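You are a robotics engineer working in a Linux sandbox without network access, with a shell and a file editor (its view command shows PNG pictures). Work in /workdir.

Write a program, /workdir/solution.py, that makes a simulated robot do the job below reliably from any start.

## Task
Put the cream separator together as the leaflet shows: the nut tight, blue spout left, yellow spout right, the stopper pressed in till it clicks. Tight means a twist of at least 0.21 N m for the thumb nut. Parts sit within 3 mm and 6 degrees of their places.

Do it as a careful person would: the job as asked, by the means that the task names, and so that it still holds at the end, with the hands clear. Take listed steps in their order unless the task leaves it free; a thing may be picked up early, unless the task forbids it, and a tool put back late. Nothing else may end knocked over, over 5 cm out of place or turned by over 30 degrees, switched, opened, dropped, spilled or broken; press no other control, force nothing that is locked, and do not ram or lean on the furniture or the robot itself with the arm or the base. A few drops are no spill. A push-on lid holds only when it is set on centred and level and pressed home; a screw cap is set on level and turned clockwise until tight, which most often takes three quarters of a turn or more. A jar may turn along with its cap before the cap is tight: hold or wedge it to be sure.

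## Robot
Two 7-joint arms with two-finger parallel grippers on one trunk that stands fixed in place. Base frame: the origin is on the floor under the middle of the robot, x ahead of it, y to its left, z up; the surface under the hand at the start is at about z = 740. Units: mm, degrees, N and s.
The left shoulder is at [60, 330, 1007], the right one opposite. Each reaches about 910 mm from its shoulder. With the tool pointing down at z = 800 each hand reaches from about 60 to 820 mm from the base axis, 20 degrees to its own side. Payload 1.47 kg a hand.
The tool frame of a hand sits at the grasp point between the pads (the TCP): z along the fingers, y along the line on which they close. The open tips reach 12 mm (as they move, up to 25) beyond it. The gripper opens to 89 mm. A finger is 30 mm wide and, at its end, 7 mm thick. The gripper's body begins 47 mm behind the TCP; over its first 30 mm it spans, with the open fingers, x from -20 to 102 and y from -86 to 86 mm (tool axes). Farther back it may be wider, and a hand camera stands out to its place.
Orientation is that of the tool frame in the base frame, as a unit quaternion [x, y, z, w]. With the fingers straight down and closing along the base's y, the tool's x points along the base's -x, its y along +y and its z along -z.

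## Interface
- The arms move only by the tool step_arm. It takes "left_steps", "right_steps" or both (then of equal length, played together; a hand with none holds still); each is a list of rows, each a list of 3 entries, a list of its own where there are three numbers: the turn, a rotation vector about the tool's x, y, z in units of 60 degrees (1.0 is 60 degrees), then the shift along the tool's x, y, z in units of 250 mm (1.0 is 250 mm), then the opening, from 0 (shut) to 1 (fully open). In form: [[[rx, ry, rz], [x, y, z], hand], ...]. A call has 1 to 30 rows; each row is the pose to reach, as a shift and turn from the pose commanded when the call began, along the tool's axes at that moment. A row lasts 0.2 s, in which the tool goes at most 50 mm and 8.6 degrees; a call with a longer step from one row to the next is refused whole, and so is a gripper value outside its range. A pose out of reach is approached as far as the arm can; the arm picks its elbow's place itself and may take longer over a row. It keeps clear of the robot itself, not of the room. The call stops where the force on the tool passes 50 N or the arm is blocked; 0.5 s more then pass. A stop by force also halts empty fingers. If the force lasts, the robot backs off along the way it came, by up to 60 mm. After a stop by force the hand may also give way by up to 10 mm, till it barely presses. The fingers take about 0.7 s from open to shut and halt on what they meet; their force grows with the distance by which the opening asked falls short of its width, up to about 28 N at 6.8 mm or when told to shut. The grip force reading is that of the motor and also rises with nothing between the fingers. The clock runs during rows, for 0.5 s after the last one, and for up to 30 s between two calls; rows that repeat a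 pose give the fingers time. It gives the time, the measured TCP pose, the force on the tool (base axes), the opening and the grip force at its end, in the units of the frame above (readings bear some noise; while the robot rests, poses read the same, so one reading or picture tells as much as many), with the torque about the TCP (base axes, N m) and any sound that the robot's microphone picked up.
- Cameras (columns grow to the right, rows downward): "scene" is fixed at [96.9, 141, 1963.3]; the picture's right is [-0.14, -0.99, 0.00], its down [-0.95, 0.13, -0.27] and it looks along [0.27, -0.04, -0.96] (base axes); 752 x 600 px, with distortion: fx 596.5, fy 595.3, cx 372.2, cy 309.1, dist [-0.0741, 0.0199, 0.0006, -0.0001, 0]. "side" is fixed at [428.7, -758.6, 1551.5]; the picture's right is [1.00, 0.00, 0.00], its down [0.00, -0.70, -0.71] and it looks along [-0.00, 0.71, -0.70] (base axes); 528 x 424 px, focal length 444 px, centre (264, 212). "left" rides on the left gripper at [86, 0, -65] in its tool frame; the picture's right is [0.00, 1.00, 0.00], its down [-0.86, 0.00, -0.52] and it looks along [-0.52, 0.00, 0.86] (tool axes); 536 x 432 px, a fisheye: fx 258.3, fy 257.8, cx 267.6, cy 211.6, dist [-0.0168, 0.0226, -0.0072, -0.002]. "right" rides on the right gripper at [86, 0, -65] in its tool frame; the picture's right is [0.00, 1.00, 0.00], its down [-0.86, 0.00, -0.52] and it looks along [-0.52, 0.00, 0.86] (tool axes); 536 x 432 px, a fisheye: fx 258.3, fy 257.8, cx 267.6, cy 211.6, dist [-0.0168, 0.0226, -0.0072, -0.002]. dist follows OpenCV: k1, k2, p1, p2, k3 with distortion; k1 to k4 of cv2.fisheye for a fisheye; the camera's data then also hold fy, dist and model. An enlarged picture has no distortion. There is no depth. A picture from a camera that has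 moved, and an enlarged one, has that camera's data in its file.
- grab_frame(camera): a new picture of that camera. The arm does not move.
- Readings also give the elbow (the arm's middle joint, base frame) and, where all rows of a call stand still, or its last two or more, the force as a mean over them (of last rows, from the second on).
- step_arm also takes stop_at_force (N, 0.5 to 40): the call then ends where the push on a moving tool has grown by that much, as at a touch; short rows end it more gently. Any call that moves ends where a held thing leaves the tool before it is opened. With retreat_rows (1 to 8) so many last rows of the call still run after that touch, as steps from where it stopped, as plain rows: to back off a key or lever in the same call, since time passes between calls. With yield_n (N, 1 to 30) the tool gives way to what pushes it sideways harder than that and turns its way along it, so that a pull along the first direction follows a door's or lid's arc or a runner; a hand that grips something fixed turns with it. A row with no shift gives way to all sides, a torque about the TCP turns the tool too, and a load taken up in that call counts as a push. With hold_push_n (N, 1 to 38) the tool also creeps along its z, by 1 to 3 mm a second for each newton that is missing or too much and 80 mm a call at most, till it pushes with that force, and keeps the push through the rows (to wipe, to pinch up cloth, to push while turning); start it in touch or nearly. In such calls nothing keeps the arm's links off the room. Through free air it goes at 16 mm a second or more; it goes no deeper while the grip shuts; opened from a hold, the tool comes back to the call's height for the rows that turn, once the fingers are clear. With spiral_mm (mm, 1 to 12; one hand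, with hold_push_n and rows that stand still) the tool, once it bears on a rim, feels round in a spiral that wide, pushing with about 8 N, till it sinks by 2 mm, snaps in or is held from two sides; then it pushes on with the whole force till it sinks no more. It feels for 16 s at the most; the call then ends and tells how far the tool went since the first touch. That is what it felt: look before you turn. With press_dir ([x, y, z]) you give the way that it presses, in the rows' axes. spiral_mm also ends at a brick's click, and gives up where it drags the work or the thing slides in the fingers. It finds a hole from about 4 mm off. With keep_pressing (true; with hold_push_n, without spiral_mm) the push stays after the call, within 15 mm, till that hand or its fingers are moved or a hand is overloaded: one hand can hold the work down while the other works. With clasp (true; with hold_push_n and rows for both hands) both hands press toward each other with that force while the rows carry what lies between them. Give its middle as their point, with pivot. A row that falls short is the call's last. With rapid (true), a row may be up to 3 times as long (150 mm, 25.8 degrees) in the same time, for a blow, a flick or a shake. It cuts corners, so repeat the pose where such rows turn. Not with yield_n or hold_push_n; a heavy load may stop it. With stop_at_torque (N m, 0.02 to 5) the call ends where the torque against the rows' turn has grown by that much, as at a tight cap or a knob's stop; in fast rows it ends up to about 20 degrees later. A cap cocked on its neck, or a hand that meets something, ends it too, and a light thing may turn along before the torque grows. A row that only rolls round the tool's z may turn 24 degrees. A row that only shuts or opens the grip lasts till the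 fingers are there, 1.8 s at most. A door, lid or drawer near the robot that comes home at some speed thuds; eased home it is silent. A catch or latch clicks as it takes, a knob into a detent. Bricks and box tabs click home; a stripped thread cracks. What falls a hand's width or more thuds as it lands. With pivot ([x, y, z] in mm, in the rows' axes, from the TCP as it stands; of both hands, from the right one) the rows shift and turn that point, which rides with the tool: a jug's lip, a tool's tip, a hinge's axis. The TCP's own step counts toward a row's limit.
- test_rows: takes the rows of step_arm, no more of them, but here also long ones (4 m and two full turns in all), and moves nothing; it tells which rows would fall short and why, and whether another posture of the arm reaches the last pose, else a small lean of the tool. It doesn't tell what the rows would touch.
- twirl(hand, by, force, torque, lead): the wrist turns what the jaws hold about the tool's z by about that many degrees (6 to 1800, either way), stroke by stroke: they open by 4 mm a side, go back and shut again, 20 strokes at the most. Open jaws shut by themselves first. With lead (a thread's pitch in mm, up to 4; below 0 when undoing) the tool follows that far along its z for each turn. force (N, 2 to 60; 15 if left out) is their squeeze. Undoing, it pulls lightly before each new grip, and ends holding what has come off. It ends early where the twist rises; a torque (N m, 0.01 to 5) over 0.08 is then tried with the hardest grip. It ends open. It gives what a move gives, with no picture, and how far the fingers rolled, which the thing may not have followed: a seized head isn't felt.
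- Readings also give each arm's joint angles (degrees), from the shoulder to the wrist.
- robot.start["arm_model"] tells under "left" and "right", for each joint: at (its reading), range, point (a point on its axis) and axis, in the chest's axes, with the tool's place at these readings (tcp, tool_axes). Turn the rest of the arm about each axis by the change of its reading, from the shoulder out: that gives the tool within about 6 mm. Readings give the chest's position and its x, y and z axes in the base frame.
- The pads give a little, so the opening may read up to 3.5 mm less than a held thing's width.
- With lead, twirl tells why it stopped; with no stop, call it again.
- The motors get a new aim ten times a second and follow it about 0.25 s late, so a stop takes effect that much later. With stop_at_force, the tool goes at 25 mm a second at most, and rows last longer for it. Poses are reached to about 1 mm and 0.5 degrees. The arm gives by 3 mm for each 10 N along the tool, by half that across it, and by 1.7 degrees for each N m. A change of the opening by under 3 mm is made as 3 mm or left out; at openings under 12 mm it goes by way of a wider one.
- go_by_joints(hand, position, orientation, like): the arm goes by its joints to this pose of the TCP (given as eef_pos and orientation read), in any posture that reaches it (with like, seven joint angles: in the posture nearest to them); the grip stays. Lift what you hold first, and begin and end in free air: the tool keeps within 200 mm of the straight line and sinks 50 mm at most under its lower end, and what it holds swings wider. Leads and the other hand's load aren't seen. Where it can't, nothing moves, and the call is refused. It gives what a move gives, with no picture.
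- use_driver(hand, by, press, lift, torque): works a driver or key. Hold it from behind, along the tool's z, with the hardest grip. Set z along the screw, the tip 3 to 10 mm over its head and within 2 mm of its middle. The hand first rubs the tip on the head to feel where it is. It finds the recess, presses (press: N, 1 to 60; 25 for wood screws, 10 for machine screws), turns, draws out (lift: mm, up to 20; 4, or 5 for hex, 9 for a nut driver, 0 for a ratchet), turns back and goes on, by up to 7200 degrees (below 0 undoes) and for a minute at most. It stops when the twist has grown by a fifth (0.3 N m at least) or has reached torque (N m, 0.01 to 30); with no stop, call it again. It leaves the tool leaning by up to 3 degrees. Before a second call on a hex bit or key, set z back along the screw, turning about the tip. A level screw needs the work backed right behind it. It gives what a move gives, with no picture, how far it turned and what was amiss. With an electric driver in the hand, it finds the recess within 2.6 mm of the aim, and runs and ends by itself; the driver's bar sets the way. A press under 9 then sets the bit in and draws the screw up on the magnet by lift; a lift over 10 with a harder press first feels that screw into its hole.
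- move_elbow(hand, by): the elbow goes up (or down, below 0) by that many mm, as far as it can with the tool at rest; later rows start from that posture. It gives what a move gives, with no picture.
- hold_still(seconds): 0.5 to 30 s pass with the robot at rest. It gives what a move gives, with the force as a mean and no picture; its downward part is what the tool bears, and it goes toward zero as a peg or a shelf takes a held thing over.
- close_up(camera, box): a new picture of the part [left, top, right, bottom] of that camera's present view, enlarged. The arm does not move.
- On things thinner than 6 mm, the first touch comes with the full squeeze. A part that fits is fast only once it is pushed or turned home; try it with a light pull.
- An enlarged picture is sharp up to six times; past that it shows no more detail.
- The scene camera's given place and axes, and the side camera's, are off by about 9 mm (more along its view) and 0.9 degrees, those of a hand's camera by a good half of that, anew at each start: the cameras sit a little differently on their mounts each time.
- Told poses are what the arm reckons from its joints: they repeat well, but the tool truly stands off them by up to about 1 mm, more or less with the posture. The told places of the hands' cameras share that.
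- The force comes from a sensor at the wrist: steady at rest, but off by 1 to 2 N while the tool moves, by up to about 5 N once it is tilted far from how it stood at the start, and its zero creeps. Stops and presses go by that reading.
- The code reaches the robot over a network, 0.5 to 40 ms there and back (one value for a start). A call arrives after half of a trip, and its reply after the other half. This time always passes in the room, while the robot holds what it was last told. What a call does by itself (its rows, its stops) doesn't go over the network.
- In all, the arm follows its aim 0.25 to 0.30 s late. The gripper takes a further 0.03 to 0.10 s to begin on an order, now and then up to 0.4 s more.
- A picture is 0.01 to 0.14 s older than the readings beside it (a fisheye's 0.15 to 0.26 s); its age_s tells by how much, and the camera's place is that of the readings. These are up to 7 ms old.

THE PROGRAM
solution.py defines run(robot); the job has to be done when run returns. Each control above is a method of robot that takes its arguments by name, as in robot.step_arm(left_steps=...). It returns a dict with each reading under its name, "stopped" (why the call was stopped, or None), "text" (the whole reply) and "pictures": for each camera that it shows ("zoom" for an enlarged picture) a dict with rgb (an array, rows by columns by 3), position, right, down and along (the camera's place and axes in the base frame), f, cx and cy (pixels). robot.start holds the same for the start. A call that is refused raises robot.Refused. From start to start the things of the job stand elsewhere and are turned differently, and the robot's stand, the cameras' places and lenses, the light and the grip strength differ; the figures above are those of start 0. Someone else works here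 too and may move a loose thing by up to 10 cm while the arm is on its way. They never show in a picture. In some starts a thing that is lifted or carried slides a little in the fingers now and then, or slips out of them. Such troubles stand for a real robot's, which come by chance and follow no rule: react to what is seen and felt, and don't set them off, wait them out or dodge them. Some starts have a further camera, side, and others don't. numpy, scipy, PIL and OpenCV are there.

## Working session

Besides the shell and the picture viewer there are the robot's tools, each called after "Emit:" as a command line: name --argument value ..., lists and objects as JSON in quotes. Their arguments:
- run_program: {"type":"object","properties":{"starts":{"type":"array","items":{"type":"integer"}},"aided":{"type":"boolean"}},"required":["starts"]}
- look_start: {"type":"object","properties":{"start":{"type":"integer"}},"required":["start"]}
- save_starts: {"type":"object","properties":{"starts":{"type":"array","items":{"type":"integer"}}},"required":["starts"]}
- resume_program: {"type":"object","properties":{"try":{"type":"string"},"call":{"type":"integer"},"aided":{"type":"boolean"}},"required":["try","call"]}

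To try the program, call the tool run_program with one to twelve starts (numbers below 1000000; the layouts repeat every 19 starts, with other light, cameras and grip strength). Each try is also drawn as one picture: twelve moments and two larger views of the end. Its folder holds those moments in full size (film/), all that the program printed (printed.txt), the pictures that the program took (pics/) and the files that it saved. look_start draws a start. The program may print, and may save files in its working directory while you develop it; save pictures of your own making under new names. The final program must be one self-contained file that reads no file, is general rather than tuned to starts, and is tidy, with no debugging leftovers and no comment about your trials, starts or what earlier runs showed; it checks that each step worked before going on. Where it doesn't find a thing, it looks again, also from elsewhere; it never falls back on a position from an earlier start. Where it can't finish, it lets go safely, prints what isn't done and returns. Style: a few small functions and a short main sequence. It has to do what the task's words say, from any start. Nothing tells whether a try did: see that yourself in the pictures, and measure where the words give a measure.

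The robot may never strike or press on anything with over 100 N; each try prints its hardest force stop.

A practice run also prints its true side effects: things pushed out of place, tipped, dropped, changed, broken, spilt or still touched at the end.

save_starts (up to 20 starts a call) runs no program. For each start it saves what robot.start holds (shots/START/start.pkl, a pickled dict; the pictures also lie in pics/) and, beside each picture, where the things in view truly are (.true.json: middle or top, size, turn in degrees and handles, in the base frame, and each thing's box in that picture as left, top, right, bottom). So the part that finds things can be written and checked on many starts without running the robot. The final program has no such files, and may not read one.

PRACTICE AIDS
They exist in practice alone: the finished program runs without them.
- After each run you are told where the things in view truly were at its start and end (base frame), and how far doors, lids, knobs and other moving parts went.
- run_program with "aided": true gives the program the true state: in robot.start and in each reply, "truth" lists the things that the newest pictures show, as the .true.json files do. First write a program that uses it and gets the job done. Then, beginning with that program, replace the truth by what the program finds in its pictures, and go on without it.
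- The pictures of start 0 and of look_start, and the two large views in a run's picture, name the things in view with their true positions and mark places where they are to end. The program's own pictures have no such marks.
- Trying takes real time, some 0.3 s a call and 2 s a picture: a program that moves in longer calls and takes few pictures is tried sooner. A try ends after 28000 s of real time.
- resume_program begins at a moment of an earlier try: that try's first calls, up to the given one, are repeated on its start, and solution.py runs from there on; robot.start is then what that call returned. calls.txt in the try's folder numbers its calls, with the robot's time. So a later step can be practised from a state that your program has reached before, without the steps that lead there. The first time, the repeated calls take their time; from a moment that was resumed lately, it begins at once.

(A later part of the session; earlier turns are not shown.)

```bash
cd /workdir; cat src/10_geom.py src/20_shapes.py src/30_vision.py
```

```text
"""Puts the cream separator together with two arms and their hand cameras.

Lengths are in mm, angles in degrees and poses are 4 x 4 matrices. A part's own
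frame lies in the middle of its underside, with z along its axis.
"""
from contextlib import suppress
from dataclasses import dataclass
from itertools import combinations, product

import cv2
import numpy as np
from scipy.optimize import least_squares
from scipy.spatial import cKDTree
from scipy.spatial.transform import Rotation

TABLE = 740.0
HIGH = 1070.0  # a hand at this height clears everything on the table


class Trouble(Exception):
    """A step did not go as planned."""


# ---------------------------------------------------------------- geometry

def shift(x=0.0, y=0.0, z=0.0):
    pose = np.eye(4)
    pose[:3, 3] = x, y, z
    return pose


def turn(x=0.0, y=0.0, z=0.0):
    return motion([0, 0, 0, x, y, z])


def motion(values):
    """The poses for rows of (shift, rotation vector)."""
    values = np.array(values, float)
    poses = np.tile(np.eye(4), values.shape[:-1] + (1, 1))
    poses[..., :3, :3] = Rotation.from_rotvec(values[..., 3:], degrees=True).as_matrix()
    poses[..., :3, 3] = values[..., :3]
    return poses


def between(start, end):
    """The (shift, rotation vector) from one pose to another, in the axes of the first."""
    step = np.linalg.inv(start) @ end
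    return np.r_[step[:3, 3], Rotation.from_matrix(step[:3, :3]).as_rotvec(degrees=True)]


def moved(pose, points):
    return np.asarray(points, float) @ pose[:3, :3].T + pose[:3, 3]


def downward(yaw, tilt=0.0):
    """Fingers down, the camera on the side `yaw`; a positive tilt raises the camera."""
    return turn(z=yaw) @ turn(y=-tilt) @ turn(x=180)


def slant(pose):
    """The shortest turn that takes fingers pointing down to those of this pose."""
    across = np.cross(pose[:3, 2], (0, 0, 1))
    return across * (180 - lean(pose)) / (np.linalg.norm(across) + 1e-9)


def heading(vector):
    return np.degrees(np.arctan2(vector[1], vector[0]))


def wrap(angle):
    return (angle + 180) % 360 - 180


def lean(pose):
    return np.degrees(np.arccos(np.clip(pose[2, 2], -1, 1)))


def apart(a, b):
    """The level distance between two poses."""
    return np.linalg.norm(a[:2, 3] - b[:2, 3])


# ------------------------------------------------------------------ shapes

def circle(radius, height, count):
    """Points on a level circle, and its direction at each."""
    angle = np.arange(count) * 2 * np.pi / count
    x, y = np.cos(angle), np.sin(angle)
    return np.c_[radius * x, radius * y, np.full(count, height), -y, x, np.zeros(count)]


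def line(start, end, spacing):
    """Points on a straight line, and its direction at each."""
    way = np.subtract(end, start)
    length = np.linalg.norm(way)
    along = np.arange(spacing / 2, length, spacing)[:, None] / length
    return np.c_[start + along * way, np.ones_like(along) * way / length]


def box(low, high, spacing=5.0):
    """Points on the faces of a box."""
    ticks = [np.linspace(a, b, 1 + int(np.ceil((b - a) / spacing))) for a, b in zip(low, high)]
    points = np.array(list(product(*ticks)))
    return points[((points == low) | (points == high)).any(axis=1)]


class Shape:
    """A turned solid, given by the (radius, height) corners of its section.

    `outlines` are further edges, as level rectangles (x0, x1, y0, y1, z), `extras` are
    points on further solid pieces, `colours` are (colour, points, whether they have it),
    and `rests` are the tilts at which it can lie when it has tipped over.
    """

    def __init__(self, section, outlines=(), extras=(), colours=(), rests=()):
        self.section, self.colours = np.array(section, float), colours
        self.radius, self.height = self.section.max(axis=0)
        self.spacing = 0.8 + self.radius / 20
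        self.sides = list(zip(self.section, np.roll(self.section, -1, axis=0)))
        self.lines = [line((*a, z), (*b, z), self.spacing) for x0, x1, y0, y1, z in outlines
                      for a in ((x0, y0), (x1, y1)) for b in ((x0, y1), (x1, y0))]
        self.solid = np.zeros((int(5 * self.height) + 10, int(5 * self.radius) + 10), np.uint8)
        cv2.fillPoly(self.solid, [np.round(5 * self.section).astype(np.int32)], 1)
        rings = [circle(r, h, 2 + int(2 * r))[:, :3] for a, b in self.sides
                 for r, h in np.linspace(a, b, 2 + int(np.linalg.norm(b - a) / 4))[1:]]
        self.skin = np.vstack([*rings, *extras])
        self.length = 2 * np.pi * self.section[:, 0].sum() + self.spacing * sum(map(len, self.lines))
        self.tipped = [turn(z=yaw) @ turn(y=tilt) @ shift(z=-self.height / 2) for tilt in rests
                       for yaw in range(0, 360, 30 if tilt < 180 else 360)]

    def on_table(self, poses):
        """The poses, each raised as far as the shape would reach into the table."""
        cosine, (radius, height) = poses[:, 2, 2:3], self.section.T
        lowest = (height * cosine - radius * np.sqrt(np.abs(1 - cosine ** 2))).min(axis=1)
        poses[:, 2, 3] = np.maximum(poses[:, 2, 3], TABLE - lowest)
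        return poses

    def resting(self, pose):
        """The pose, moved up or down until the shape rests on the table."""
        return self.on_table(np.array([shift(z=TABLE - pose[2, 3]) @ pose]))[0]

    def edges(self, eye):
        """The points, with directions, on the edges that are seen from `eye`."""
        found = [circle(r, h, int(2 * np.pi * (r + 6) / self.spacing))
                 for r, h in self.section if r > 0]
        for (r0, h0), (r1, h1) in self.sides:
            across = (r0 * (h1 - h0) + (r1 - r0) * (eye[2] - h0))
            if abs(h1 - h0) > 3 and abs(across) < abs(h1 - h0) * np.hypot(*eye[:2]) and r0 + r1:
                graze = np.arccos(across / ((h1 - h0) * np.hypot(*eye[:2])))
                for angle in np.arctan2(eye[1], eye[0]) + np.array([graze, -graze]):
                    out = np.array([np.cos(angle), np.sin(angle)])
                    found.append(line((*r0 * out, h0), (*r1 * out, h1), self.spacing))
        found = np.vstack(found + self.lines)
        rays = eye - found[:, :3]
        rays /= np.linalg.norm(rays, axis=1, keepdims=True)
        probes = found[:, None, :3] + rays[:, None] * np.arange(1, 2 * self.radius + self.height, 0.7)[:, None]
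        cells = 5 * np.dstack([np.hypot(probes[..., 0], probes[..., 1]), probes[..., 2]])
        core = cv2.erode(self.solid, np.ones((3, 3)))
        hidden = cv2.remap(core, cells.astype(np.float32), None, cv2.INTER_NEAREST).any(axis=1)
        return found[~hidden]


def finger_length(width):
    """How far the finger tips reach beyond the TCP at this opening."""
    return np.sqrt(55.0 ** 2 - (width / 2 - 8.9) ** 2) - 30.0


def finger_outline(width):
    """The edges of both finger tips that the hand's camera sees, in the tool's frame."""
    y, z = width / 2 + 0.4, finger_length(width) - 1
    corners = np.array([(15, y + 7, z - 14), (15, y + 7, z), (15, y, z), (-15, y, z), (-15, y, z - 25)])
    return np.vstack([line(*corners[k:k + 2] * (1, side, 1), 0.7) for k in range(4) for side in (1, -1)])


def lipped(height, floor):
    """The section of a pan whose lip takes the next pan."""
    lip = [(49.7, -7), (54.1, -7), (54.1, 0), (52.7, 0), (51, -3), (51, -6), (47.7, -6)]
    return [(49.7, 1.5), *[(r, height + h) for r, h in lip], *floor]


def stripes(aside, heights):
    return np.array(list(product([0], (-aside, aside), heights)))


def spout(height):
    gutter = [(47.7, 3), (35.5, 3), (35.5, 18), (33.6, 18), (33.6, 0)]
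    return Shape(lipped(height, gutter), extras=[box((55, -8, 7), (119, 8, 33))], rests=[84])


FOOT = Shape([(6.6, 0), (29, 0), (29, 10), (24.3, 10), (24.3, 17.5), (10.5, 26.1), (10.5, 30),
              (6.6, 30)], rests=[138, 180])
RING = Shape([(25, 0), (29, 0), (29, 8), (25, 8)],
             colours=[("red", circle(27, 8, 40), True), ("red", circle(15, 4, 20), False)])
CONE = Shape([(0, 0), (23.5, 1), (10.5, 10.3), (10.5, 17.5), (6.6, 17.5), (6.7, 10)],
             rests=[129, 180])
HOOD = Shape([(0, 0), (29, 0), (29, 33), (13, 51), (13, 56), (6.6, 56), (6.7, 49.5), (0, 20)],
             rests=[87, 125, 180])
NUT = Shape([(5.3, 1.2), (11, 0), (11, 3.8), (14.8, 3.8), (14, 15), (5.3, 15)], rests=[90, 180],
            colours=[("brass", circle(10, 13, 20), True), ("brass", circle(24, 8, 20), False)])
BLUE, YELLOW = spout(51), spout(48)
CHAMBER = Shape(lipped(42, [(47.7, 12), (24, 12), (24, 16), (21.4, 16), (21.4, 12), (0, 0)]),
                rests=[83])
FLOAT = Shape([(0, 0), (19.9, 2), (19.7, 11.8), (7, 13), (6.8, 21.8), (0, 21.8)],
              rests=[92, 143, 180])
TANK = Shape([(6, 0), (49.7, 1.5), (49.7, 11), (69.5, 26), (72, 75), (67.8, 75), (66.6, 27),
              (48.4, 12), (11, 12), (11, 24), (8, 24), (6.4, 21)], rests=[87])
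STOPPER = Shape([(0, 0), (3.5, 0), (4.7, 2.5), (4.7, 11.3), (8.6, 11.3), (8.6, 14.5), (2.8, 15),
                 (2.8, 60.8), (8.7, 60.8), (10.8, 63), (10.8, 80.6), (8.2, 82.7), (0, 82.7)],
                colours=[("brass", stripes(1.5, range(2, 56, 2)), True),
                         ("brass", stripes(8, range(20, 52, 2)), False),
                         ("black", stripes(6, range(64, 81, 2)), True),
                         ("black", stripes(17, range(64, 81, 2)), False)], rests=[88])
HELD_STOPPER = Shape(STOPPER.section, colours=STOPPER.colours[:3])  # between black fingers
BLOCK = Shape([(0, 22), (6.2, 22)], [(-30, 30, -30, 30, 22)], [box((-30, -30, 0), (30, 30, 22), 3)])
BASE = Shape([(0, 12), (55.8, 44), (56, 56), (52.8, 56), (51, 54), (51, 50), (12, 50), (12, 53),
              (6, 54), (6, 122), (5, 124.5), (5, 140), (3.9, 141.1), (0, 141.1)],
             [(-66, 138, -84, 84, 12), (-60, -46.5, 46.5, 80.5, 12),
              (-60, -46.5, -80.5, -46.5, 12)],
             [box((-66, -84, 0), (138, 84, 12), 4), box((0, -30, 12), (132, 30, 42)),
              box((98, -68, 40), (122, 15, 60)), box((98, -68, 60), (122, -44, 96))])
LEAFLET = np.array([(0.42 * z, y, z) for y in range(-210, 211, 6) for z in range(0, 270, 6)])


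# ------------------------------------------------------------------ vision

def camera_pose(data):
    pose = shift(*data["position"])
    pose[:3, :3] = np.transpose([data["right"], data["down"], data["along"]])
    return pose


def blur(image, sigma):
    return cv2.GaussianBlur(image, (0, 0), sigma)


def edge_field(rgb):
    """For each pixel, how much of an edge it is, times the cosine and sine of twice its angle."""
    image = blur(np.sqrt(rgb.astype(np.float32) + 20), 0.8)
    slope = cv2.Scharr(image, -1, 0, 1) - 1j * cv2.Scharr(image, -1, 1, 0)
    doubled = (slope ** 2).sum(axis=2) / 1024
    strength = np.sqrt(np.abs(doubled)) + 1e-6
    doubled /= strength * (blur(strength, 3) + 0.06)
    field = np.dstack([doubled.real, doubled.imag]).astype(np.float32)
    return field - blur(field, 7)


def sample(image, pixels):
    return cv2.remap(image, pixels.astype(np.float32), None, cv2.INTER_LINEAR)


def blueness(rgb):
    red, green, blue = cv2.split(blur(rgb.astype(np.float32), 0.8) + 8)
    return np.log(blue / np.minimum(red, green))


def ramp(values, low, high):
    return np.clip((values - low) / (high - low), 0, 1).astype(np.float32)


class Picture:
    """An enlarged picture from a hand camera."""

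    def __init__(self, data, arm):
        self.rgb, self.arm = data["rgb"], arm
        self.lens = np.array([[data["f"], 0, data["cx"] - 0.5], [0, data["f"], data["cy"] - 0.5],
                              [0, 0, 1]])
        self.camera = arm.pose @ arm.mount
        self.window = np.linalg.inv(self.camera) @ camera_pose(data)
        self.blueness = blueness(self.rgb)
        field = edge_field(self.rgb)
        self.fields = blur(field, 2.5), blur(field, 1.2), field

    @property
    def pose(self):
        return self.camera @ self.arm.mount_error @ self.window

    def pixels(self, points, poses=np.eye(4)):
        """Where the points of a thing show, for one or many poses of it."""
        matrix = (self.lens @ (np.linalg.inv(self.pose) @ poses)[..., :3, :]).astype(np.float32)
        rays = matrix.reshape(-1, 4) @ np.c_[points, np.ones(len(points))].astype(np.float32).T
        depth = np.maximum(rays[2::3], 1e-3)
        return cv2.merge([rays[0::3] / depth, rays[1::3] / depth])

    def points(self, pixels, height=TABLE):
        """Where pixels lie on a level plane."""
        pose = self.pose
        rays = np.c_[pixels, np.ones(len(pixels))] @ (pose[:3, :3] @ np.linalg.inv(self.lens)).T
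        return pose[:3, 3] + rays * (height - pose[2, 3]) / rays[:, 2:]

    def shows(self, points):
        pixels = self.pixels(points)[0]
        return ((pixels > 2) & (pixels < np.array(self.rgb.shape[1::-1]) - 3)).all(axis=1)

    def plan(self, corner, size, step, height=TABLE):
        """A level plane as seen from straight above; columns run along x and rows along y."""
        plane = np.array([[step, 0, corner[0]], [0, step, corner[1]], [0, 0, height], [0, 0, 1]])
        matrix = self.lens @ np.linalg.inv(self.pose)[:3] @ plane
        return cv2.warpPerspective(self.rgb, matrix, (size, size), borderMode=cv2.BORDER_REPLICATE,
                                   flags=cv2.INTER_LINEAR | cv2.WARP_INVERSE_MAP)

    def extent(self, size):
        """The corner, size and step of a plan that covers this picture."""
        middle = self.points([self.lens[:2, 2]])[0]
        half = 1.2 * np.linalg.norm(middle - self.pose[:3, 3]) * self.lens[0, 2] / self.lens[0, 0]
        return middle[:2] - half, size, 2 * half / size

    def tint(self):
        """How much bluer (above 0) or yellower than the table each pixel is."""
        return self.blueness - self.arm.wood

    def paint(self, colour):
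        """How clearly, from 0 to 1, each pixel has this colour."""
        red, green, _ = cv2.split(self.rgb.astype(np.float32))
        if colour == "black":
            return ramp(np.maximum(red, green), 80, 45)
        if colour == "red":
            return ramp(red / (green + 8), 1.5, 2.0)
        if colour == "brass":
            return ramp(self.tint(), -0.1, -0.45)
        return ramp(self.tint(), 0.12, 0.22) * ramp(green, 70, 100)

    def keep_changes(self, earlier):
        """Wipes out the edges of whatever looks the same in an earlier picture from this place."""
        v, u = np.indices(self.rgb.shape[:2])
        pixels = earlier.pixels(self.points(np.c_[u.ravel(), v.ravel()])).reshape(*u.shape, 2)
        change = np.log((blur(self.rgb, 1.5) + 20.0) / (sample(blur(earlier.rgb, 1.5), pixels) + 20.0))
        new = ramp(np.abs(change - np.median(change, axis=(0, 1))).max(axis=2), 0.08, 0.2)
        new = cv2.dilate(cv2.erode(new, np.ones((5, 5))), np.ones((17, 17)))
        self.fields = [field * new[..., None] for field in self.fields]

    def agreement(self, edges, poses, level):
        """How well each edge point, at each pose, lies along an edge of this picture."""
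        pixels = self.pixels(edges[:, :3], poses)
        x, y = cv2.split(self.pixels(edges[:, :3] + edges[:, 3:], poses) - pixels)
        cosine, sine = cv2.split(sample(self.fields[level], pixels))
        return (cosine * (x * x - y * y) + 2 * sine * x * y) / (x * x + y * y + 1e-6)


def grain(picture):
    """Marks on the table top: their places, pixels and descriptions."""
    corner, size, step = picture.extent(700)
    plan = cv2.cvtColor(picture.plan(corner, size, step), cv2.COLOR_RGB2GRAY)
    sift = cv2.SIFT_create(2500, contrastThreshold=0.008, enable_precise_upscale=True)
    marks, descriptions = sift.detectAndCompute(plan, None)
    places = np.array([(*corner + step * np.array(mark.pt), TABLE) for mark in marks])
    inside = picture.shows(places)
    return places[inside], picture.pixels(places[inside])[0], descriptions[inside]


def calibrate(arm, pictures):
    """Finds how the camera sits on its mount, from its own fingers and these views of the table."""
    fingers, outline, pairs = arm.snap(arm.pose[:3, 3], 75), finger_outline(arm.width), []
    for (one, a), (other, b) in combinations([(p, grain(p)) for p in pictures], 2):
        same = [(m.queryIdx, m.trainIdx) for m, rival in cv2.BFMatcher().knnMatch(a[2], b[2], k=2)
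                if m.distance < 0.75 * rival.distance
                and np.linalg.norm(a[0][m.queryIdx] - b[0][m.trainIdx]) < 35]
        if len(same) > 12:
            first, second = np.transpose(same)
            pairs.append((one, a[1][first], other, b[1][second]))

    def misfit(error):
        arm.mount_error = motion(error)
        return np.concatenate([(p.points(a) - q.points(b))[:, :2].ravel() for p, a, q, b in pairs]
                              + [error / (20, 20, 20, 2, 2, 2)])

    error = np.zeros(6)
    for tolerance in (5.0, 1.5, 0.5):
        error = least_squares(misfit, error, loss="cauchy", f_scale=tolerance).x
    for within in (5, 2):
        seen, _ = search(lambda poses, level: fingers.agreement(outline, poses, level).mean(axis=1),
                         arm.pose, (within, within, within, 0, 0, 0))
        dbg('fingers', between(arm.pose, seen)[:3], round(_, 2), arm.width)  # DEV
        error[:3] += (arm.pose - seen)[:3, 3] @ fingers.camera[:3, :3]
        error[3:] = least_squares(lambda angles: misfit(np.r_[error[:3], angles]), error[3:],
                                  loss="cauchy").x
    arm.mount_error = motion(error)
    arm.wood = np.median(np.hstack([sample(p.blueness, a[None]) for p, a, _, _ in pairs]))


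def search(score, pose, spread, pivot=None, tries=1500, settle=np.asarray):
    """The pose with the best score within `spread` (shifts and turns, in the pivot's frame)."""
    pivot = shift(*pose[:3, 3]) if pivot is None else pivot
    random = np.random.default_rng(0)
    guesses = random.uniform(-1, 1, (tries, 6)) * random.uniform(0.3, 1, (tries, 1)) ** 0.3
    guesses[0] = 0
    stride = 1.5 * tries ** (-1 / np.count_nonzero(spread))
    for level, keep in zip((0, 0, 1, 1, 1, 2, 2, 2, 2, 2), (40, 30, 20, 20, 15, 12, 10, 8, 8, 1)):
        poses = settle(pivot @ motion(guesses * spread) @ np.linalg.inv(pivot) @ pose)
        scores = np.hstack([score(poses[k:k + 300], level) for k in range(0, len(poses), 300)])
        best = guesses[np.argsort(-scores)[:keep]]
        a, b, c = best[random.integers(keep, size=(3, tries // 5))]
        bred = a + random.uniform(0, 0.8, (len(a), 1)) * (b - c) * (random.random((len(a), 1)) < 0.5)
        bred += random.normal(0, stride, a.shape) * random.random((len(a), 1))
        guesses, stride = np.clip(np.vstack([best, bred]), -1, 1), 0.7 * stride
    return poses[scores.argmax()], scores.max()


def fit(shape, pictures, pose, spread, pivot=None, tries=1500):
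    """The pose at which a shape's edges lie best on those of the pictures, and how well."""
    views = []
    for picture in pictures:
        edges = shape.edges(moved(np.linalg.inv(pose), picture.pose[:3, 3]))
        inside = picture.shows(moved(pose, edges[:, :3]))
        if inside.mean() > 0.6:
            views.append((picture, edges[inside], [picture.paint(c) for c, _, _ in shape.colours]))
    if not views:
        return pose, 0.0

    def score(poses, level):
        total = 0
        for picture, edges, paints in views:
            total += picture.agreement(edges, poses, level).mean(axis=1)
            facing = poses @ turn(z=heading(moved(np.linalg.inv(pose), picture.pose[:3, 3])))
            for paint, (_, points, wanted) in zip(paints, shape.colours):
                share = sample(paint, picture.pixels(points[:, :3], facing)).mean(axis=1)
                total += 0.5 * (share - 0.3 if wanted else -share)
        return total / len(views)

    return search(score, pose, spread, pivot, tries, shape.on_table)


def refit(shape, pictures, pose, usual, utmost, pivot=None):
    """Like fit, but goes beyond the usual spread only where that is clearly better."""
    near = fit(shape, pictures, pose, usual, pivot, 2000)
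    far = fit(shape, pictures, pose, utmost, pivot, 8000)
    far = fit(shape, pictures, far[0], np.multiply(utmost, 0.3), pivot, 3000)
    return far if far[1] > 1.12 * near[1] else near
```

```bash
cd /workdir; cat src/40_find.py src/50_arm.py src/60_bench.py
```

```text
# ---------------------------------------------------------- finding things

SURE = 12.0  # the evidence from which a thing counts as seen


@dataclass(eq=False)
class Thing:
    shape: Shape
    pose: np.ndarray
    score: float
    name: str = ""

    @property
    def middle(self):
        return moved(self.pose, (0, 0, self.shape.height / 2))

    @property
    def lying(self):
        return lean(self.pose) > 55

    @property
    def evidence(self):
        """The score, weighted so that long outlines count for more than short ones."""
        return self.score * np.sqrt(self.shape.length)

    @property
    def skin(self):
        return moved(self.pose, self.shape.skin)


def summits(votes, count, floor):
    """The (column, row) of the highest local maxima."""
    rows, columns = np.nonzero((votes >= cv2.dilate(votes, np.ones((15, 15)))) & (votes > floor))
    return np.c_[columns, rows][np.argsort(-votes[rows, columns])[:count]]


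def find_resting(shape, pictures, count, turned=0.0, attitude=np.eye(4)):
    """The likeliest places of a shape that rests on the table in about this attitude."""
    rims, rest, guesses = Shape(shape.section), shape.resting(attitude), []
    for picture in pictures:
        v, u = np.mgrid[:picture.rgb.shape[0]:2, :picture.rgb.shape[1]:2]
        votes, tiles = np.zeros(u.shape, np.float32), u // 110 * 10 + v // 110
        poses = np.tile(rest, (*u.shape, 1, 1))
        poses[..., :2, 3] += picture.points(np.c_[u.ravel(), v.ravel()])[:, :2].reshape(*u.shape, 2)
        for tile in (tiles == number for number in np.unique(tiles)):
            edges = rims.edges(moved(np.linalg.inv(poses[tile].mean(axis=0)), picture.pose[:3, 3]))
            edges = edges[::1 + len(edges) // 150]
            votes[tile] = picture.agreement(edges, poses[tile], 1).mean(axis=1)
        for column, row in summits(votes, count, 0.13):
            if all(apart(poses[row, column], other) > 3 for other in guesses):
                guesses.append(poses[row, column])
    return [Thing(shape, *fit(shape, pictures, guess, (5, 5, 0, 0, 0, turned),
                              tries=1200 if turned else 150)) for guess in guesses]


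def find_tipped(shape, pictures):
    """The likeliest poses of a part that leans on something or has tipped over."""
    leaning = [turn(z=yaw) @ turn(y=tilt) for tilt in (16, 38) for yaw in range(0, 360, 30)]
    return [thing for attitude in leaning + shape.tipped
            for thing in find_resting(shape, pictures, 2, 18, attitude)]


def study(thing, pictures):
    """Finds out from close pictures how a thing rests, which may be otherwise than it seemed."""
    shape, middle = thing.shape, shift(*thing.middle)
    thing.pose, thing.score = refit(shape, pictures, thing.pose, (5, 5, 0, 0, 0, 6 * thing.lying),
                                    (10, 10, 16, 22, 22, 10 * thing.lying), middle)
    bar = 1.12 * thing.score
    for attitude in shape.tipped:
        guess = shape.resting(middle @ attitude)
        pose, score = fit(shape, pictures, guess, (9, 9, 0, 0, 0, 18), middle, 600)
        if score > bar:
            thing.pose, thing.score, bar = pose, score, score
    find_tube(thing, pictures)


def refind(thing, pictures, within):
    """The thing as the pictures show it, so near to where it stood or lay."""
    spread = within, within, 0, 0, 0, 8 * thing.lying
    return Thing(thing.shape, *fit(thing.shape, pictures, thing.pose, spread, shift(*thing.middle)))


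def find_stopper(pictures):
    """The likeliest poses of the stopper, lying or standing, with its knob on a dark spot."""
    found = []
    for picture in pictures:
        scale = picture.lens[0, 0] / (picture.pose[2, 3] - TABLE)
        dark, guesses = picture.paint("black"), []
        for spot in summits(blur(dark, 5 * scale) - blur(dark, 14 * scale), 8, 0.2):
            for height, poses in ((82.5, [np.eye(4)]),
                                  (11, [turn(z=yaw) @ turn(y=88) for yaw in range(0, 360, 30)])):
                knob = shift(*picture.points([spot], TABLE + height)[0])
                guesses += [fit(STOPPER, [picture], knob @ pose @ shift(z=-72), (4, 4, 0, 0, 0, 18),
                                knob, 400) for pose in poses]
        for pose, _ in sorted(guesses, key=lambda guess: -guess[1])[:2]:
            found.append(refind(Thing(STOPPER, pose, 0), pictures, 5))
    return sorted(found, key=lambda thing: -thing.score)[:1]


def tint(pictures, points):
    """How much bluer (above 0) or yellower than the table the points look from most above."""
    values = np.zeros(len(points))
    for picture in sorted(pictures, key=lambda p: -apart(p.pose, shift(*points.mean(axis=0)))):
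        values = np.where(picture.shows(points), sample(picture.tint(), picture.pixels(points))[0],
                          values)
    return values


def find_tube(thing, pictures):
    """Turns a spout's pose so that x runs along its tube; tells whether that has its colour."""
    if thing.shape not in (BLUE, YELLOW):
        return True
    fan = np.vstack([circle(r, thing.shape.height - 18 - 0.15 * r, 360) for r in range(70, 116, 5)])
    colour = tint(pictures, moved(thing.pose, fan[:, :3])) * (1 if thing.shape is BLUE else -1)
    around = ramp(colour, 0.45, 0.75).reshape(-1, 360).mean(axis=0)
    yaw = np.argmax(sum(np.roll(around, k) * (10 - abs(k)) for k in range(-9, 10)))
    thing.pose = thing.pose @ turn(z=yaw * (around[yaw] > 0.25))
    return around[yaw] > 0.4


def find_leaflet(pictures, base):
    """The pose of the middle of the leaflet's front edge, which stands behind the base."""
    def border(inset):
        return np.vstack([line((0.45 * inset, -210, inset), (0.45 * inset, 210, inset), 4)]
                         + [line((0, y, 0), (54, y, 120), 4) for y in (inset - 210, 210 - inset)])

    inner, outer = (np.vstack([border(side * inset)[:, :3] for inset in (3, 7, 15, 40)])
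                    for side in (1, -1))
    papers = [(picture, picture.paint("white") - 0.5) for picture in pictures]

    def score(poses, _):
        return sum(sample(paper, p.pixels(inner, poses)).mean(axis=1)
                   - sample(paper, p.pixels(outer, poses)).mean(axis=1) for p, paper in papers)

    return search(score, base @ shift(300, 250), (130, 250, 0, 0, 0, 25), tries=4000)[0]


NAMES = {FOOT: "bowl foot", RING: "rubber ring", CONE: "steel cone", HOOD: "bowl hood",
         NUT: "thumb nut", BLUE: "blue spout", YELLOW: "yellow spout", CHAMBER: "float chamber",
         FLOAT: "milk float", TANK: "milk tank", STOPPER: "tank stopper", BLOCK: "tap block"}


def identify(thing, pictures):
    """Names a thing, by its colour where the shape does not tell."""
    thing.name = NAMES[thing.shape]
    thing.score *= find_tube(thing, pictures)
    if thing.shape is CONE:
        skirt = moved(thing.pose, circle(17, 5.5, 40)[:, :3])
        if np.median(tint(pictures, skirt)) < -0.2:
            thing.name = "brass cone"


def find_things(pictures, shapes):
    """All loose things of these shapes in the pictures."""
    found = find_stopper(pictures) if STOPPER in shapes else []
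    for shape in (shape for shape in shapes if shape is not STOPPER):
        found += find_resting(shape, pictures, 8 if shape in (CONE, BLOCK) else 4,
                              45 * (shape is BLOCK))
    for thing in found:
        if thing.evidence > SURE:
            identify(thing, pictures)
    return distinct(found)


def distinct(found, least=SURE):
    """The well-founded finds, the best first; where two claim one place, the better one wins."""
    things = []
    for thing in sorted(found, key=lambda thing: -thing.evidence):
        if thing.evidence > least and not any(overlap(thing, other) for other in things):
            things.append(thing)
    return things


def overlap(one, other, share=0.9):
    gap = np.linalg.norm((one.middle - other.middle)[:2])
    return gap < share * (one.shape.radius + other.shape.radius)


# -------------------------------------------------------------------- arms

def raised(pose, height):
    """The pose, lifted to a height unless it is above that already."""
    return shift(z=max(0.0, height - pose[2, 3])) @ pose


class Arm:
    def __init__(self, robot, side):
        self.robot, self.side = robot, side
        self.sign = 1 if side == "left" else -1
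        self.shoulder = np.array([60.0, 330.0 * self.sign, 1007.0])
        self.home = shift(300, self.shoulder[1], HIGH) @ downward(0)
        self.partner = None  # the other arm
        self.load = None  # the thing in the fingers
        self.grasp = None  # the hand's pose in that thing's frame
        self.taken_at = None  # the hand's pose for putting that thing back
        self.heard_snap = self.fell_short = False
        self.read(robot.hold_still(seconds=0.5))
        self.opening = self.width
        self.lens = robot.grab_frame(camera=side)["pictures"][side]
        self.mount = np.linalg.inv(self.pose) @ camera_pose(self.lens)
        self.mount_error = np.eye(4)
        self.wood = None  # the blueness of the table in this hand's camera
        self.base = None  # the separator's base as this arm measures it

    def read(self, reply):
        self.pose = shift(*reply[self.side + "_eef_pos"])
        self.pose[:3, :3] = Rotation.from_quat(reply[self.side + "_orientation"]).as_matrix()
        self.width = reply[self.side + "_width"]
        self.joints, self.elbow = reply[self.side + "_joint angles"], reply[self.side + "_elbow"]
        self.heard_snap |= "snap" in str(reply.get("heard"))
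        if self.load:
            self.load.pose = self.pose @ np.linalg.inv(self.grasp)
            if "left the tool" in str(reply["stopped"]) or self.width < 1:
                self.load.pose[2, 3], self.load = TABLE, None
                raise Trouble("it slipped out of the fingers")
        return reply["stopped"]

    def bearing(self, pose):
        """The direction in which the arm points at this pose."""
        return heading(moved(pose, (0, 0, -247)) - self.shoulder)

    def twist(self, pose):
        """About how far the last joint is from its middle at this pose."""
        return wrap(heading((turn(*-slant(pose)) @ pose)[:3, 0]) - self.bearing(pose))

    def wrist(self, pose):
        inward = moved(np.linalg.inv(pose), self.shoulder)[:2]
        return moved(pose, (*76 * inward / np.linalg.norm(inward), -247))

    def span(self, pose):
        return np.linalg.norm(self.wrist(pose) - self.shoulder)

    def forearm(self, pose):
        """Points along the forearm, which rises toward the elbow unless the arm is stretched."""
        elbow = (self.wrist(pose) + self.shoulder + (0, 0, max(0, 630 - self.span(pose)))) / 2
        return np.linspace(self.wrist(pose), elbow, 10)

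    def bend(self, pose):
        """How near to straight the wrist comes while the fingers tilt from down to this pose."""
        out, span = self.wrist(pose) - self.shoulder, self.span(pose)
        dip = np.arccos(min(1, (351 ** 2 - 298 ** 2 + span ** 2) / (702 * span))) - np.arcsin(out[2] / span)
        forearm = (turn(z=heading(out)) @ turn(y=np.degrees(dip) + 13))[:3, 0]
        fingers = -Rotation.from_rotvec(np.linspace(0, slant(pose), 7), degrees=True).as_matrix()[..., 2]
        return np.degrees(np.arccos((fingers @ forearm).max()))

    def strain(self, pose):
        """A cost that grows as the arm is stretched, folded or twisted toward its limits."""
        return (np.interp(self.bend(pose), (12, 28), (15, 0))
                + np.interp(self.span(pose), (130, 190, 260, 600, 635, 650), (60, 8, 0, 0, 4, 100))
                + np.interp(apart(pose, shift(*self.shoulder)), (150, 170, 200), (100, 10, 0))
                + np.interp(abs(self.twist(pose)), (0, 110, 150, 175), (0, 1, 6, 100)))

    def trespass(self, point):
        """A cost for how near a point lies to the side where the other arm waits."""
        return np.interp(self.sign * (point[1] - self.partner.home[1, 3]), (160, 225), (100, 0))

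    def lifted(self, pose, height):
        """The pose at a height, leant toward the shoulder as far as the arm's reach demands."""
        if pose[2, 3] >= height:
            return pose
        across = np.cross(pose[:3, 3] - self.shoulder, (0, 0, 1))
        leant = [shift(*pose[:2, 3], height) @ turn(*angle * across / np.linalg.norm(across))
                 @ shift(*-pose[:3, 3]) @ pose for angle in range(0, 41, 2)]
        return min(leant, key=lambda option: max(635, self.span(option)))

    def path(self, start, goal, stride=40.0, swing=7.5):
        """Poses on a straight line to the goal, turning the way that the wrist allows."""
        wrist = self.sign * self.joints[6] if start is self.pose else 0.0
        yaw = wrist + wrap(self.twist(start) - wrist) + self.bearing(start)
        spin = self.twist(goal) + self.bearing(goal) - yaw
        way, tip = goal[:3, 3] - start[:3, 3], slant(goal) - slant(start)
        count = 1 + int(max(np.linalg.norm(way) / stride, (np.linalg.norm(tip) + abs(spin)) / swing))
        return [shift(*start[:3, 3] + s * way) @ turn(*slant(start) + s * tip)
                @ downward(yaw + s * spin) for s in np.arange(1, count + 1) / count]

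    def rows(self, poses):
        steps = [between(self.pose, pose) for pose in poses]
        for before, step in zip(steps, steps[1:]):
            if np.linalg.norm(step[3:] - before[3:]) > 180:  # goes on past half a turn
                step[3:] *= 1 - 360 / np.linalg.norm(step[3:])
        return {self.side + "_steps": [[(s[3:] / 60).tolist(), (s[:3] / 250).tolist(),
                                        min(1.0, self.opening / 89)] for s in steps]}

    def play(self, poses, **options):
        return self.read(self.robot.step_arm(**self.rows(poses), **options))

    def reaches(self, *stations):
        """Whether the arm can go through all these poses in turn."""
        poses = [pose for start, goal in zip((self.pose, *stations), stations)
                 for pose in self.path(start, goal, 300, 60)]
        try:
            self.fell_short = "fall short" in self.robot.test_rows(**self.rows(poses))["text"]
        except self.robot.Refused:
            return False
        return not self.fell_short

    def move(self, goal, stride=40.0):
        """Goes through free air to a pose."""
        for _ in range(6):
            stopped = self.play(self.path(self.pose, goal, stride)[:22])
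            if np.abs(between(self.pose, goal)).max() < 2:
                return
            if stopped:
                raise Trouble(stopped)
        self.fell_short = True
        raise Trouble(f"the {self.side} arm fell short of a pose")

    def lift_elbow(self):
        """Brings the elbow back up if it has drifted to the side."""
        aside = moved(turn(z=-self.bearing(self.pose)), self.elbow - self.shoulder)[1]
        if abs(aside) > 90 and abs(self.joints[2]) < 90:
            before = self.joints  # DEV
            self.read(self.robot.move_elbow(hand=self.side, by=300))
            dbg('elbow', self.side, round(aside), np.round(before), np.round(self.joints))  # DEV

    def unwind(self):
        """Takes up the arm's easiest posture, far from the joints' limits, a little higher up."""
        pose, self.fell_short = shift(z=50) @ self.pose, False
        easy = [-self.sign * self.bearing(pose), 0, 0, 100, 0, 70, self.sign * self.twist(pose)]
        before = self.joints  # DEV
        self.read(self.robot.go_by_joints(
            hand=self.side, position=pose[:3, 3].tolist(), like=np.array(easy).tolist(),
            orientation=Rotation.from_matrix(pose[:3, :3]).as_quat().tolist()))
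        dbg('unwind', self.side, np.round(before), np.round(self.joints))  # DEV

    def rise(self, height):
        if self.pose[2, 3] < height - 3:
            self.move(self.lifted(self.pose, height), 20)

    def travel(self, goal, height):
        """Goes up to a height, across, and down to the goal."""
        self.rise(height)
        self.move(self.lifted(goal, height))
        if not self.load:
            self.lift_elbow()
        if goal[2, 3] < height:
            self.move(goal, 25)

    def feel(self, goal, force):
        """Goes slowly to a pose until something resists; gives the distance left."""
        self.play(self.path(self.pose, goal, 10), stop_at_force=force)
        return np.linalg.norm(goal[:3, 3] - self.pose[:3, 3])

    def push(self, force, rows, **options):
        """Presses straight down for so many rows."""
        self.play([self.pose] * rows, hold_push_n=force, press_dir=(-self.pose[2, :3]).tolist(),
                  **options)

    def jaws(self, opening):
        self.opening, self.load = opening, None
        self.play([self.pose])

    def seize(self, thing, width):
        """Shuts the fingers on a thing of about this width."""
        self.grasp, self.taken_at = np.linalg.inv(thing.pose) @ self.pose, self.pose
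        self.jaws(0)
        if not max(1, width - 4) < self.width < width + 3:
            raise Trouble(f"the fingers shut to {self.width} mm and not to {width} mm")
        self.load = thing

    def above(self, point, twist=0.0):
        """The pose with the fingers straight down at a point."""
        return shift(*point) @ downward(heading(point - self.shoulder) + twist)

    def over(self, x, y, height, twist=0.0):
        """The pose that puts the camera over a point, with a free view straight down."""
        hand = downward(heading((x, y, 0) - self.shoulder) + twist, 16)
        return shift(*(x, y) - (hand @ self.mount)[:2, 3], height) @ hand

    def snap(self, point, radius):
        """An enlarged picture of the surroundings of a point."""
        self.read(self.robot.hold_still(seconds=0.5))
        ray = moved(np.linalg.inv(self.pose @ self.mount @ self.mount_error), point)
        aside, size = np.hypot(*ray[:2]) + 1e-6, np.array(self.lens["rgb"].shape[1::-1])
        middle = ray[:2] / aside * np.arctan2(aside, ray[2]) * self.lens["f"]
        half = int(np.clip(self.lens["f"] * np.arctan(radius / np.linalg.norm(ray)), 45, 200))
        u, v = np.clip(middle + (self.lens["cx"], self.lens["cy"]), half, size - 1 - half)
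        frame = [int(u) - half, int(v) - half, int(u) + half, int(v) + half]
        return Picture(self.robot.close_up(camera=self.side, box=frame)["pictures"]["zoom"], self)

    def portrait(self, shape, pose):
        """A close picture of a thing that is expected at this pose."""
        half = shape.height / 2
        return self.snap(moved(pose, (0, 0, half)), max(shape.radius, half) + 35)


# --------------------------------------------------------------- the bench

class Bench:
    """Both arms, and what they have seen of the table."""

    def __init__(self, robot):
        self.arms = Arm(robot, "left"), Arm(robot, "right")
        self.arms[1].partner, self.arms[0].partner = self.arms
        self.active = self.base = self.leaflet = None
        self.loose, self.built = [], []
        self.attempt = 0  # how often the present step has gone wrong
        self.centre, self.first_views = None, []  # of the overviews

    @property
    def top(self):
        """The height of the separator as it stands now."""
        standing = set(self.built + self.loose) - {arm.load for arm in self.arms}
        return max([TABLE + BASE.height] + [thing.skin[:, 2].max() for thing in standing])

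    @property
    def clear(self):
        """The height at which an empty hand passes over the separator."""
        return self.top + 65

    def nearest(self, *poses):
        return min(self.arms, key=lambda arm: max(apart(shift(*arm.shoulder), p) for p in poses))

    def park(self, arm):
        if np.abs(between(arm.pose, arm.home)).max() > 10:
            arm.travel(arm.home, self.clear)

    def use(self, arm):
        """Gets the other arm out of this one's way."""
        self.park(arm.partner)
        self.active = arm
        return arm

    def first_reachable(self, options, stations):
        """The cheapest of the (cost, arm, ...) options whose stations the arm can go through."""
        for cost, arm, *choice in sorted(options, key=lambda option: option[0])[:60]:
            if cost < 100 and self.use(arm).reaches(*stations(*choice)):
                return (arm, *choice)
        raise Trouble("no hand can get there")

    def hover(self, arm, x, y, height, twist=0.0):
        """Brings a camera over a point, or as near to that as its arm gets with ease."""
        outward = (np.array([x, y]) - arm.shoulder[:2]) / apart(shift(x, y), shift(*arm.shoulder))
        poses = {d: arm.over(*(x, y) + d * outward, height, twist) for d in range(-300, 261, 20)}
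        options = [(arm.strain(pose) + abs(d) / 20, arm, pose) for d, pose in poses.items()]
        _, pose = self.first_reachable(options, lambda pose: [pose])
        arm.opening = 89
        arm.travel(pose, self.clear)
        return arm

    def view(self, arm, x, y, height, twist=0.0):
        return self.hover(arm, x, y, height, twist).snap((x, y, TABLE), 0.54 * (height + 87 - TABLE))

    def overview(self, arm):
        """Pictures of this arm's side of the table."""
        return [self.view(arm, *self.centre + (x, y * arm.sign), HIGH, twist * arm.sign)
                for x, y, twist in ((-80, 160, -70), (160, 160, 10), (160, 400, 0), (-80, 400, 70))]

    def find_base(self):
        for arm, x, y in product(self.arms, (480, 620, 340), (30, 250)):
            found = find_resting(BASE, [self.view(arm, x, y * arm.sign, HIGH, -50 * arm.sign)], 5, 30)
            if any(thing.score > 0.4 for thing in found):
                return max(found, key=lambda thing: thing.score).pose
        raise Trouble("the separator's base is nowhere to be seen")

    def survey(self, _):
        """Finds the base, calibrates both cameras on the table's grain and maps the table."""
        self.base = self.find_base()
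        self.centre, self.first_views = self.base[:2, 3], []
        for arm in self.arms:
            arm.home[1, 3] = arm.sign * max(330, arm.sign * self.base[1, 3] + 370)
        for arm in self.arms:
            wide = self.overview(arm)
            close = [self.view(arm, *self.base[:2, 3] + (0, 0.5 * twist), self.clear - 15, twist)
                     for twist in (100 * arm.sign, 0, -100 * arm.sign)]
            calibrate(arm, wide + close)
            arm.base, score = fit(BASE, close, self.base, (20, 20, 0, 0, 0, 3), tries=4000)
            if score < 0.4:
                raise Trouble(f"the {arm.side} camera's views of the base do not agree")
            self.first_views += wide
        self.base = self.arms[0].base
        self.leaflet = find_leaflet(self.first_views, self.base)
        self.note(self.first_views)
        dbg('survey', self)  # DEV

    def on_free_table(self, thing):
        x, y, _ = moved(np.linalg.inv(self.leaflet), thing.middle)
        return (not (x > 0 and abs(y) < 215) and apart(thing.pose, self.base) > 60
                and thing.middle[0] > self.base[0, 3] - 250)

    def enter(self, things, share=0.9):
        """Puts things on the map, in place of whatever was thought to be there."""
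        self.loose = things + [old for old in self.loose
                               if not any(overlap(old, new, share) for new in things)]

    def note(self, pictures, wanted=None):
        """Brings the map up to date with these pictures; gives the wanted things in them."""
        used = [thing.shape for thing in self.built]
        shapes = [shape for shape in NAMES if used.count(shape) < (4 if shape is CONE else 1)]
        seen = list(filter(self.on_free_table, find_things(pictures, shapes)))
        self.enter(seen)
        return [thing for thing in seen if thing.name == wanted]

    def finds(self, part):
        """What looks like a part: where it was last seen, then anywhere, then in any attitude."""
        known, near, wide = [thing for thing in self.loose if thing.name == part.name], [], []
        if known:
            last = max(known, key=lambda thing: thing.evidence)
            self.loose.remove(last)
            arm = self.nearest(last.pose, self.base)
            for dx, dy, twist in ((0, 0, 0), (60, -80, -50), (-60, 80, 50)):
                near.append(self.view(arm, *last.middle[:2] + (dx, dy), self.clear + 15, twist))
                yield from self.note(near[-1:], part.name)
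        for arm in self.arms:
            wide += self.overview(arm)
            yield from self.note(wide[-4:], part.name)
        for picture, earlier in zip(wide, self.first_views):
            picture.keep_changes(earlier)
        tipped = [thing for thing in find_tipped(part.shape, near + wide) if self.on_free_table(thing)
                  and not any(overlap(thing, other, 0.5) for other in self.loose)]
        yield from distinct(tipped, SURE - 4)[:4]

    def confirm(self, thing):
        """Looks at a find from two sides, which shows how it rests and whether it is real."""
        arm, middle = self.nearest(thing.pose, self.base), shift(*thing.middle)
        sides = moved(middle @ turn(z=heading((middle - self.base)[:2, 3])), [(0, -80, 0), (0, 80, 0)])
        before = thing.pose  # DEV
        study(thing, [self.hover(arm, x, y, self.clear + 15).portrait(thing.shape, thing.pose)
                      for x, y, _ in sides])
        dbg('confirm', thing, before, middle)  # DEV
        return thing.evidence > SURE and thing.score > 0.33

    def locate(self, part):
        for thing in self.finds(part):
            if self.confirm(thing):
                if part.shape is not CONE:  # there is only one of its kind
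                    self.loose = [other for other in self.loose if other.shape is not part.shape]
                thing.name = part.name
                self.enter([thing], 0.55)
                return thing
            self.loose = [other for other in self.loose if other is not thing]
        raise Trouble("it is nowhere to be seen")

    def obstacles(self, but, *further):
        clouds = [thing.skin for thing in [*self.loose, *self.built, *further] if thing is not but]
        tube = [but.skin[np.hypot(*but.shape.skin[:, :2].T) > but.shape.radius + 0.5]]
        return cKDTree(np.vstack(clouds + tube + [moved(self.base, BASE.skin),
                                                  moved(self.leaflet, LEAFLET)]))

    def open_spots(self, arm, thing, asides=(260,)):
        """Points of the table beside the separator where this arm has room, the best first."""
        obstacles, (x, y) = self.obstacles(thing), self.base[:2, 3]
        spots = [np.array([max(ahead, x - 160), y + side * aside, TABLE])
                 for ahead, aside, side in product((380, 440, 500), asides, (-1, 1))]
        return sorted(spots, key=lambda spot: arm.strain(arm.above(spot + (0, 0, 250)))
                      + 2 * arm.trespass(spot) - min(120, obstacles.query(spot)[0]))
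```

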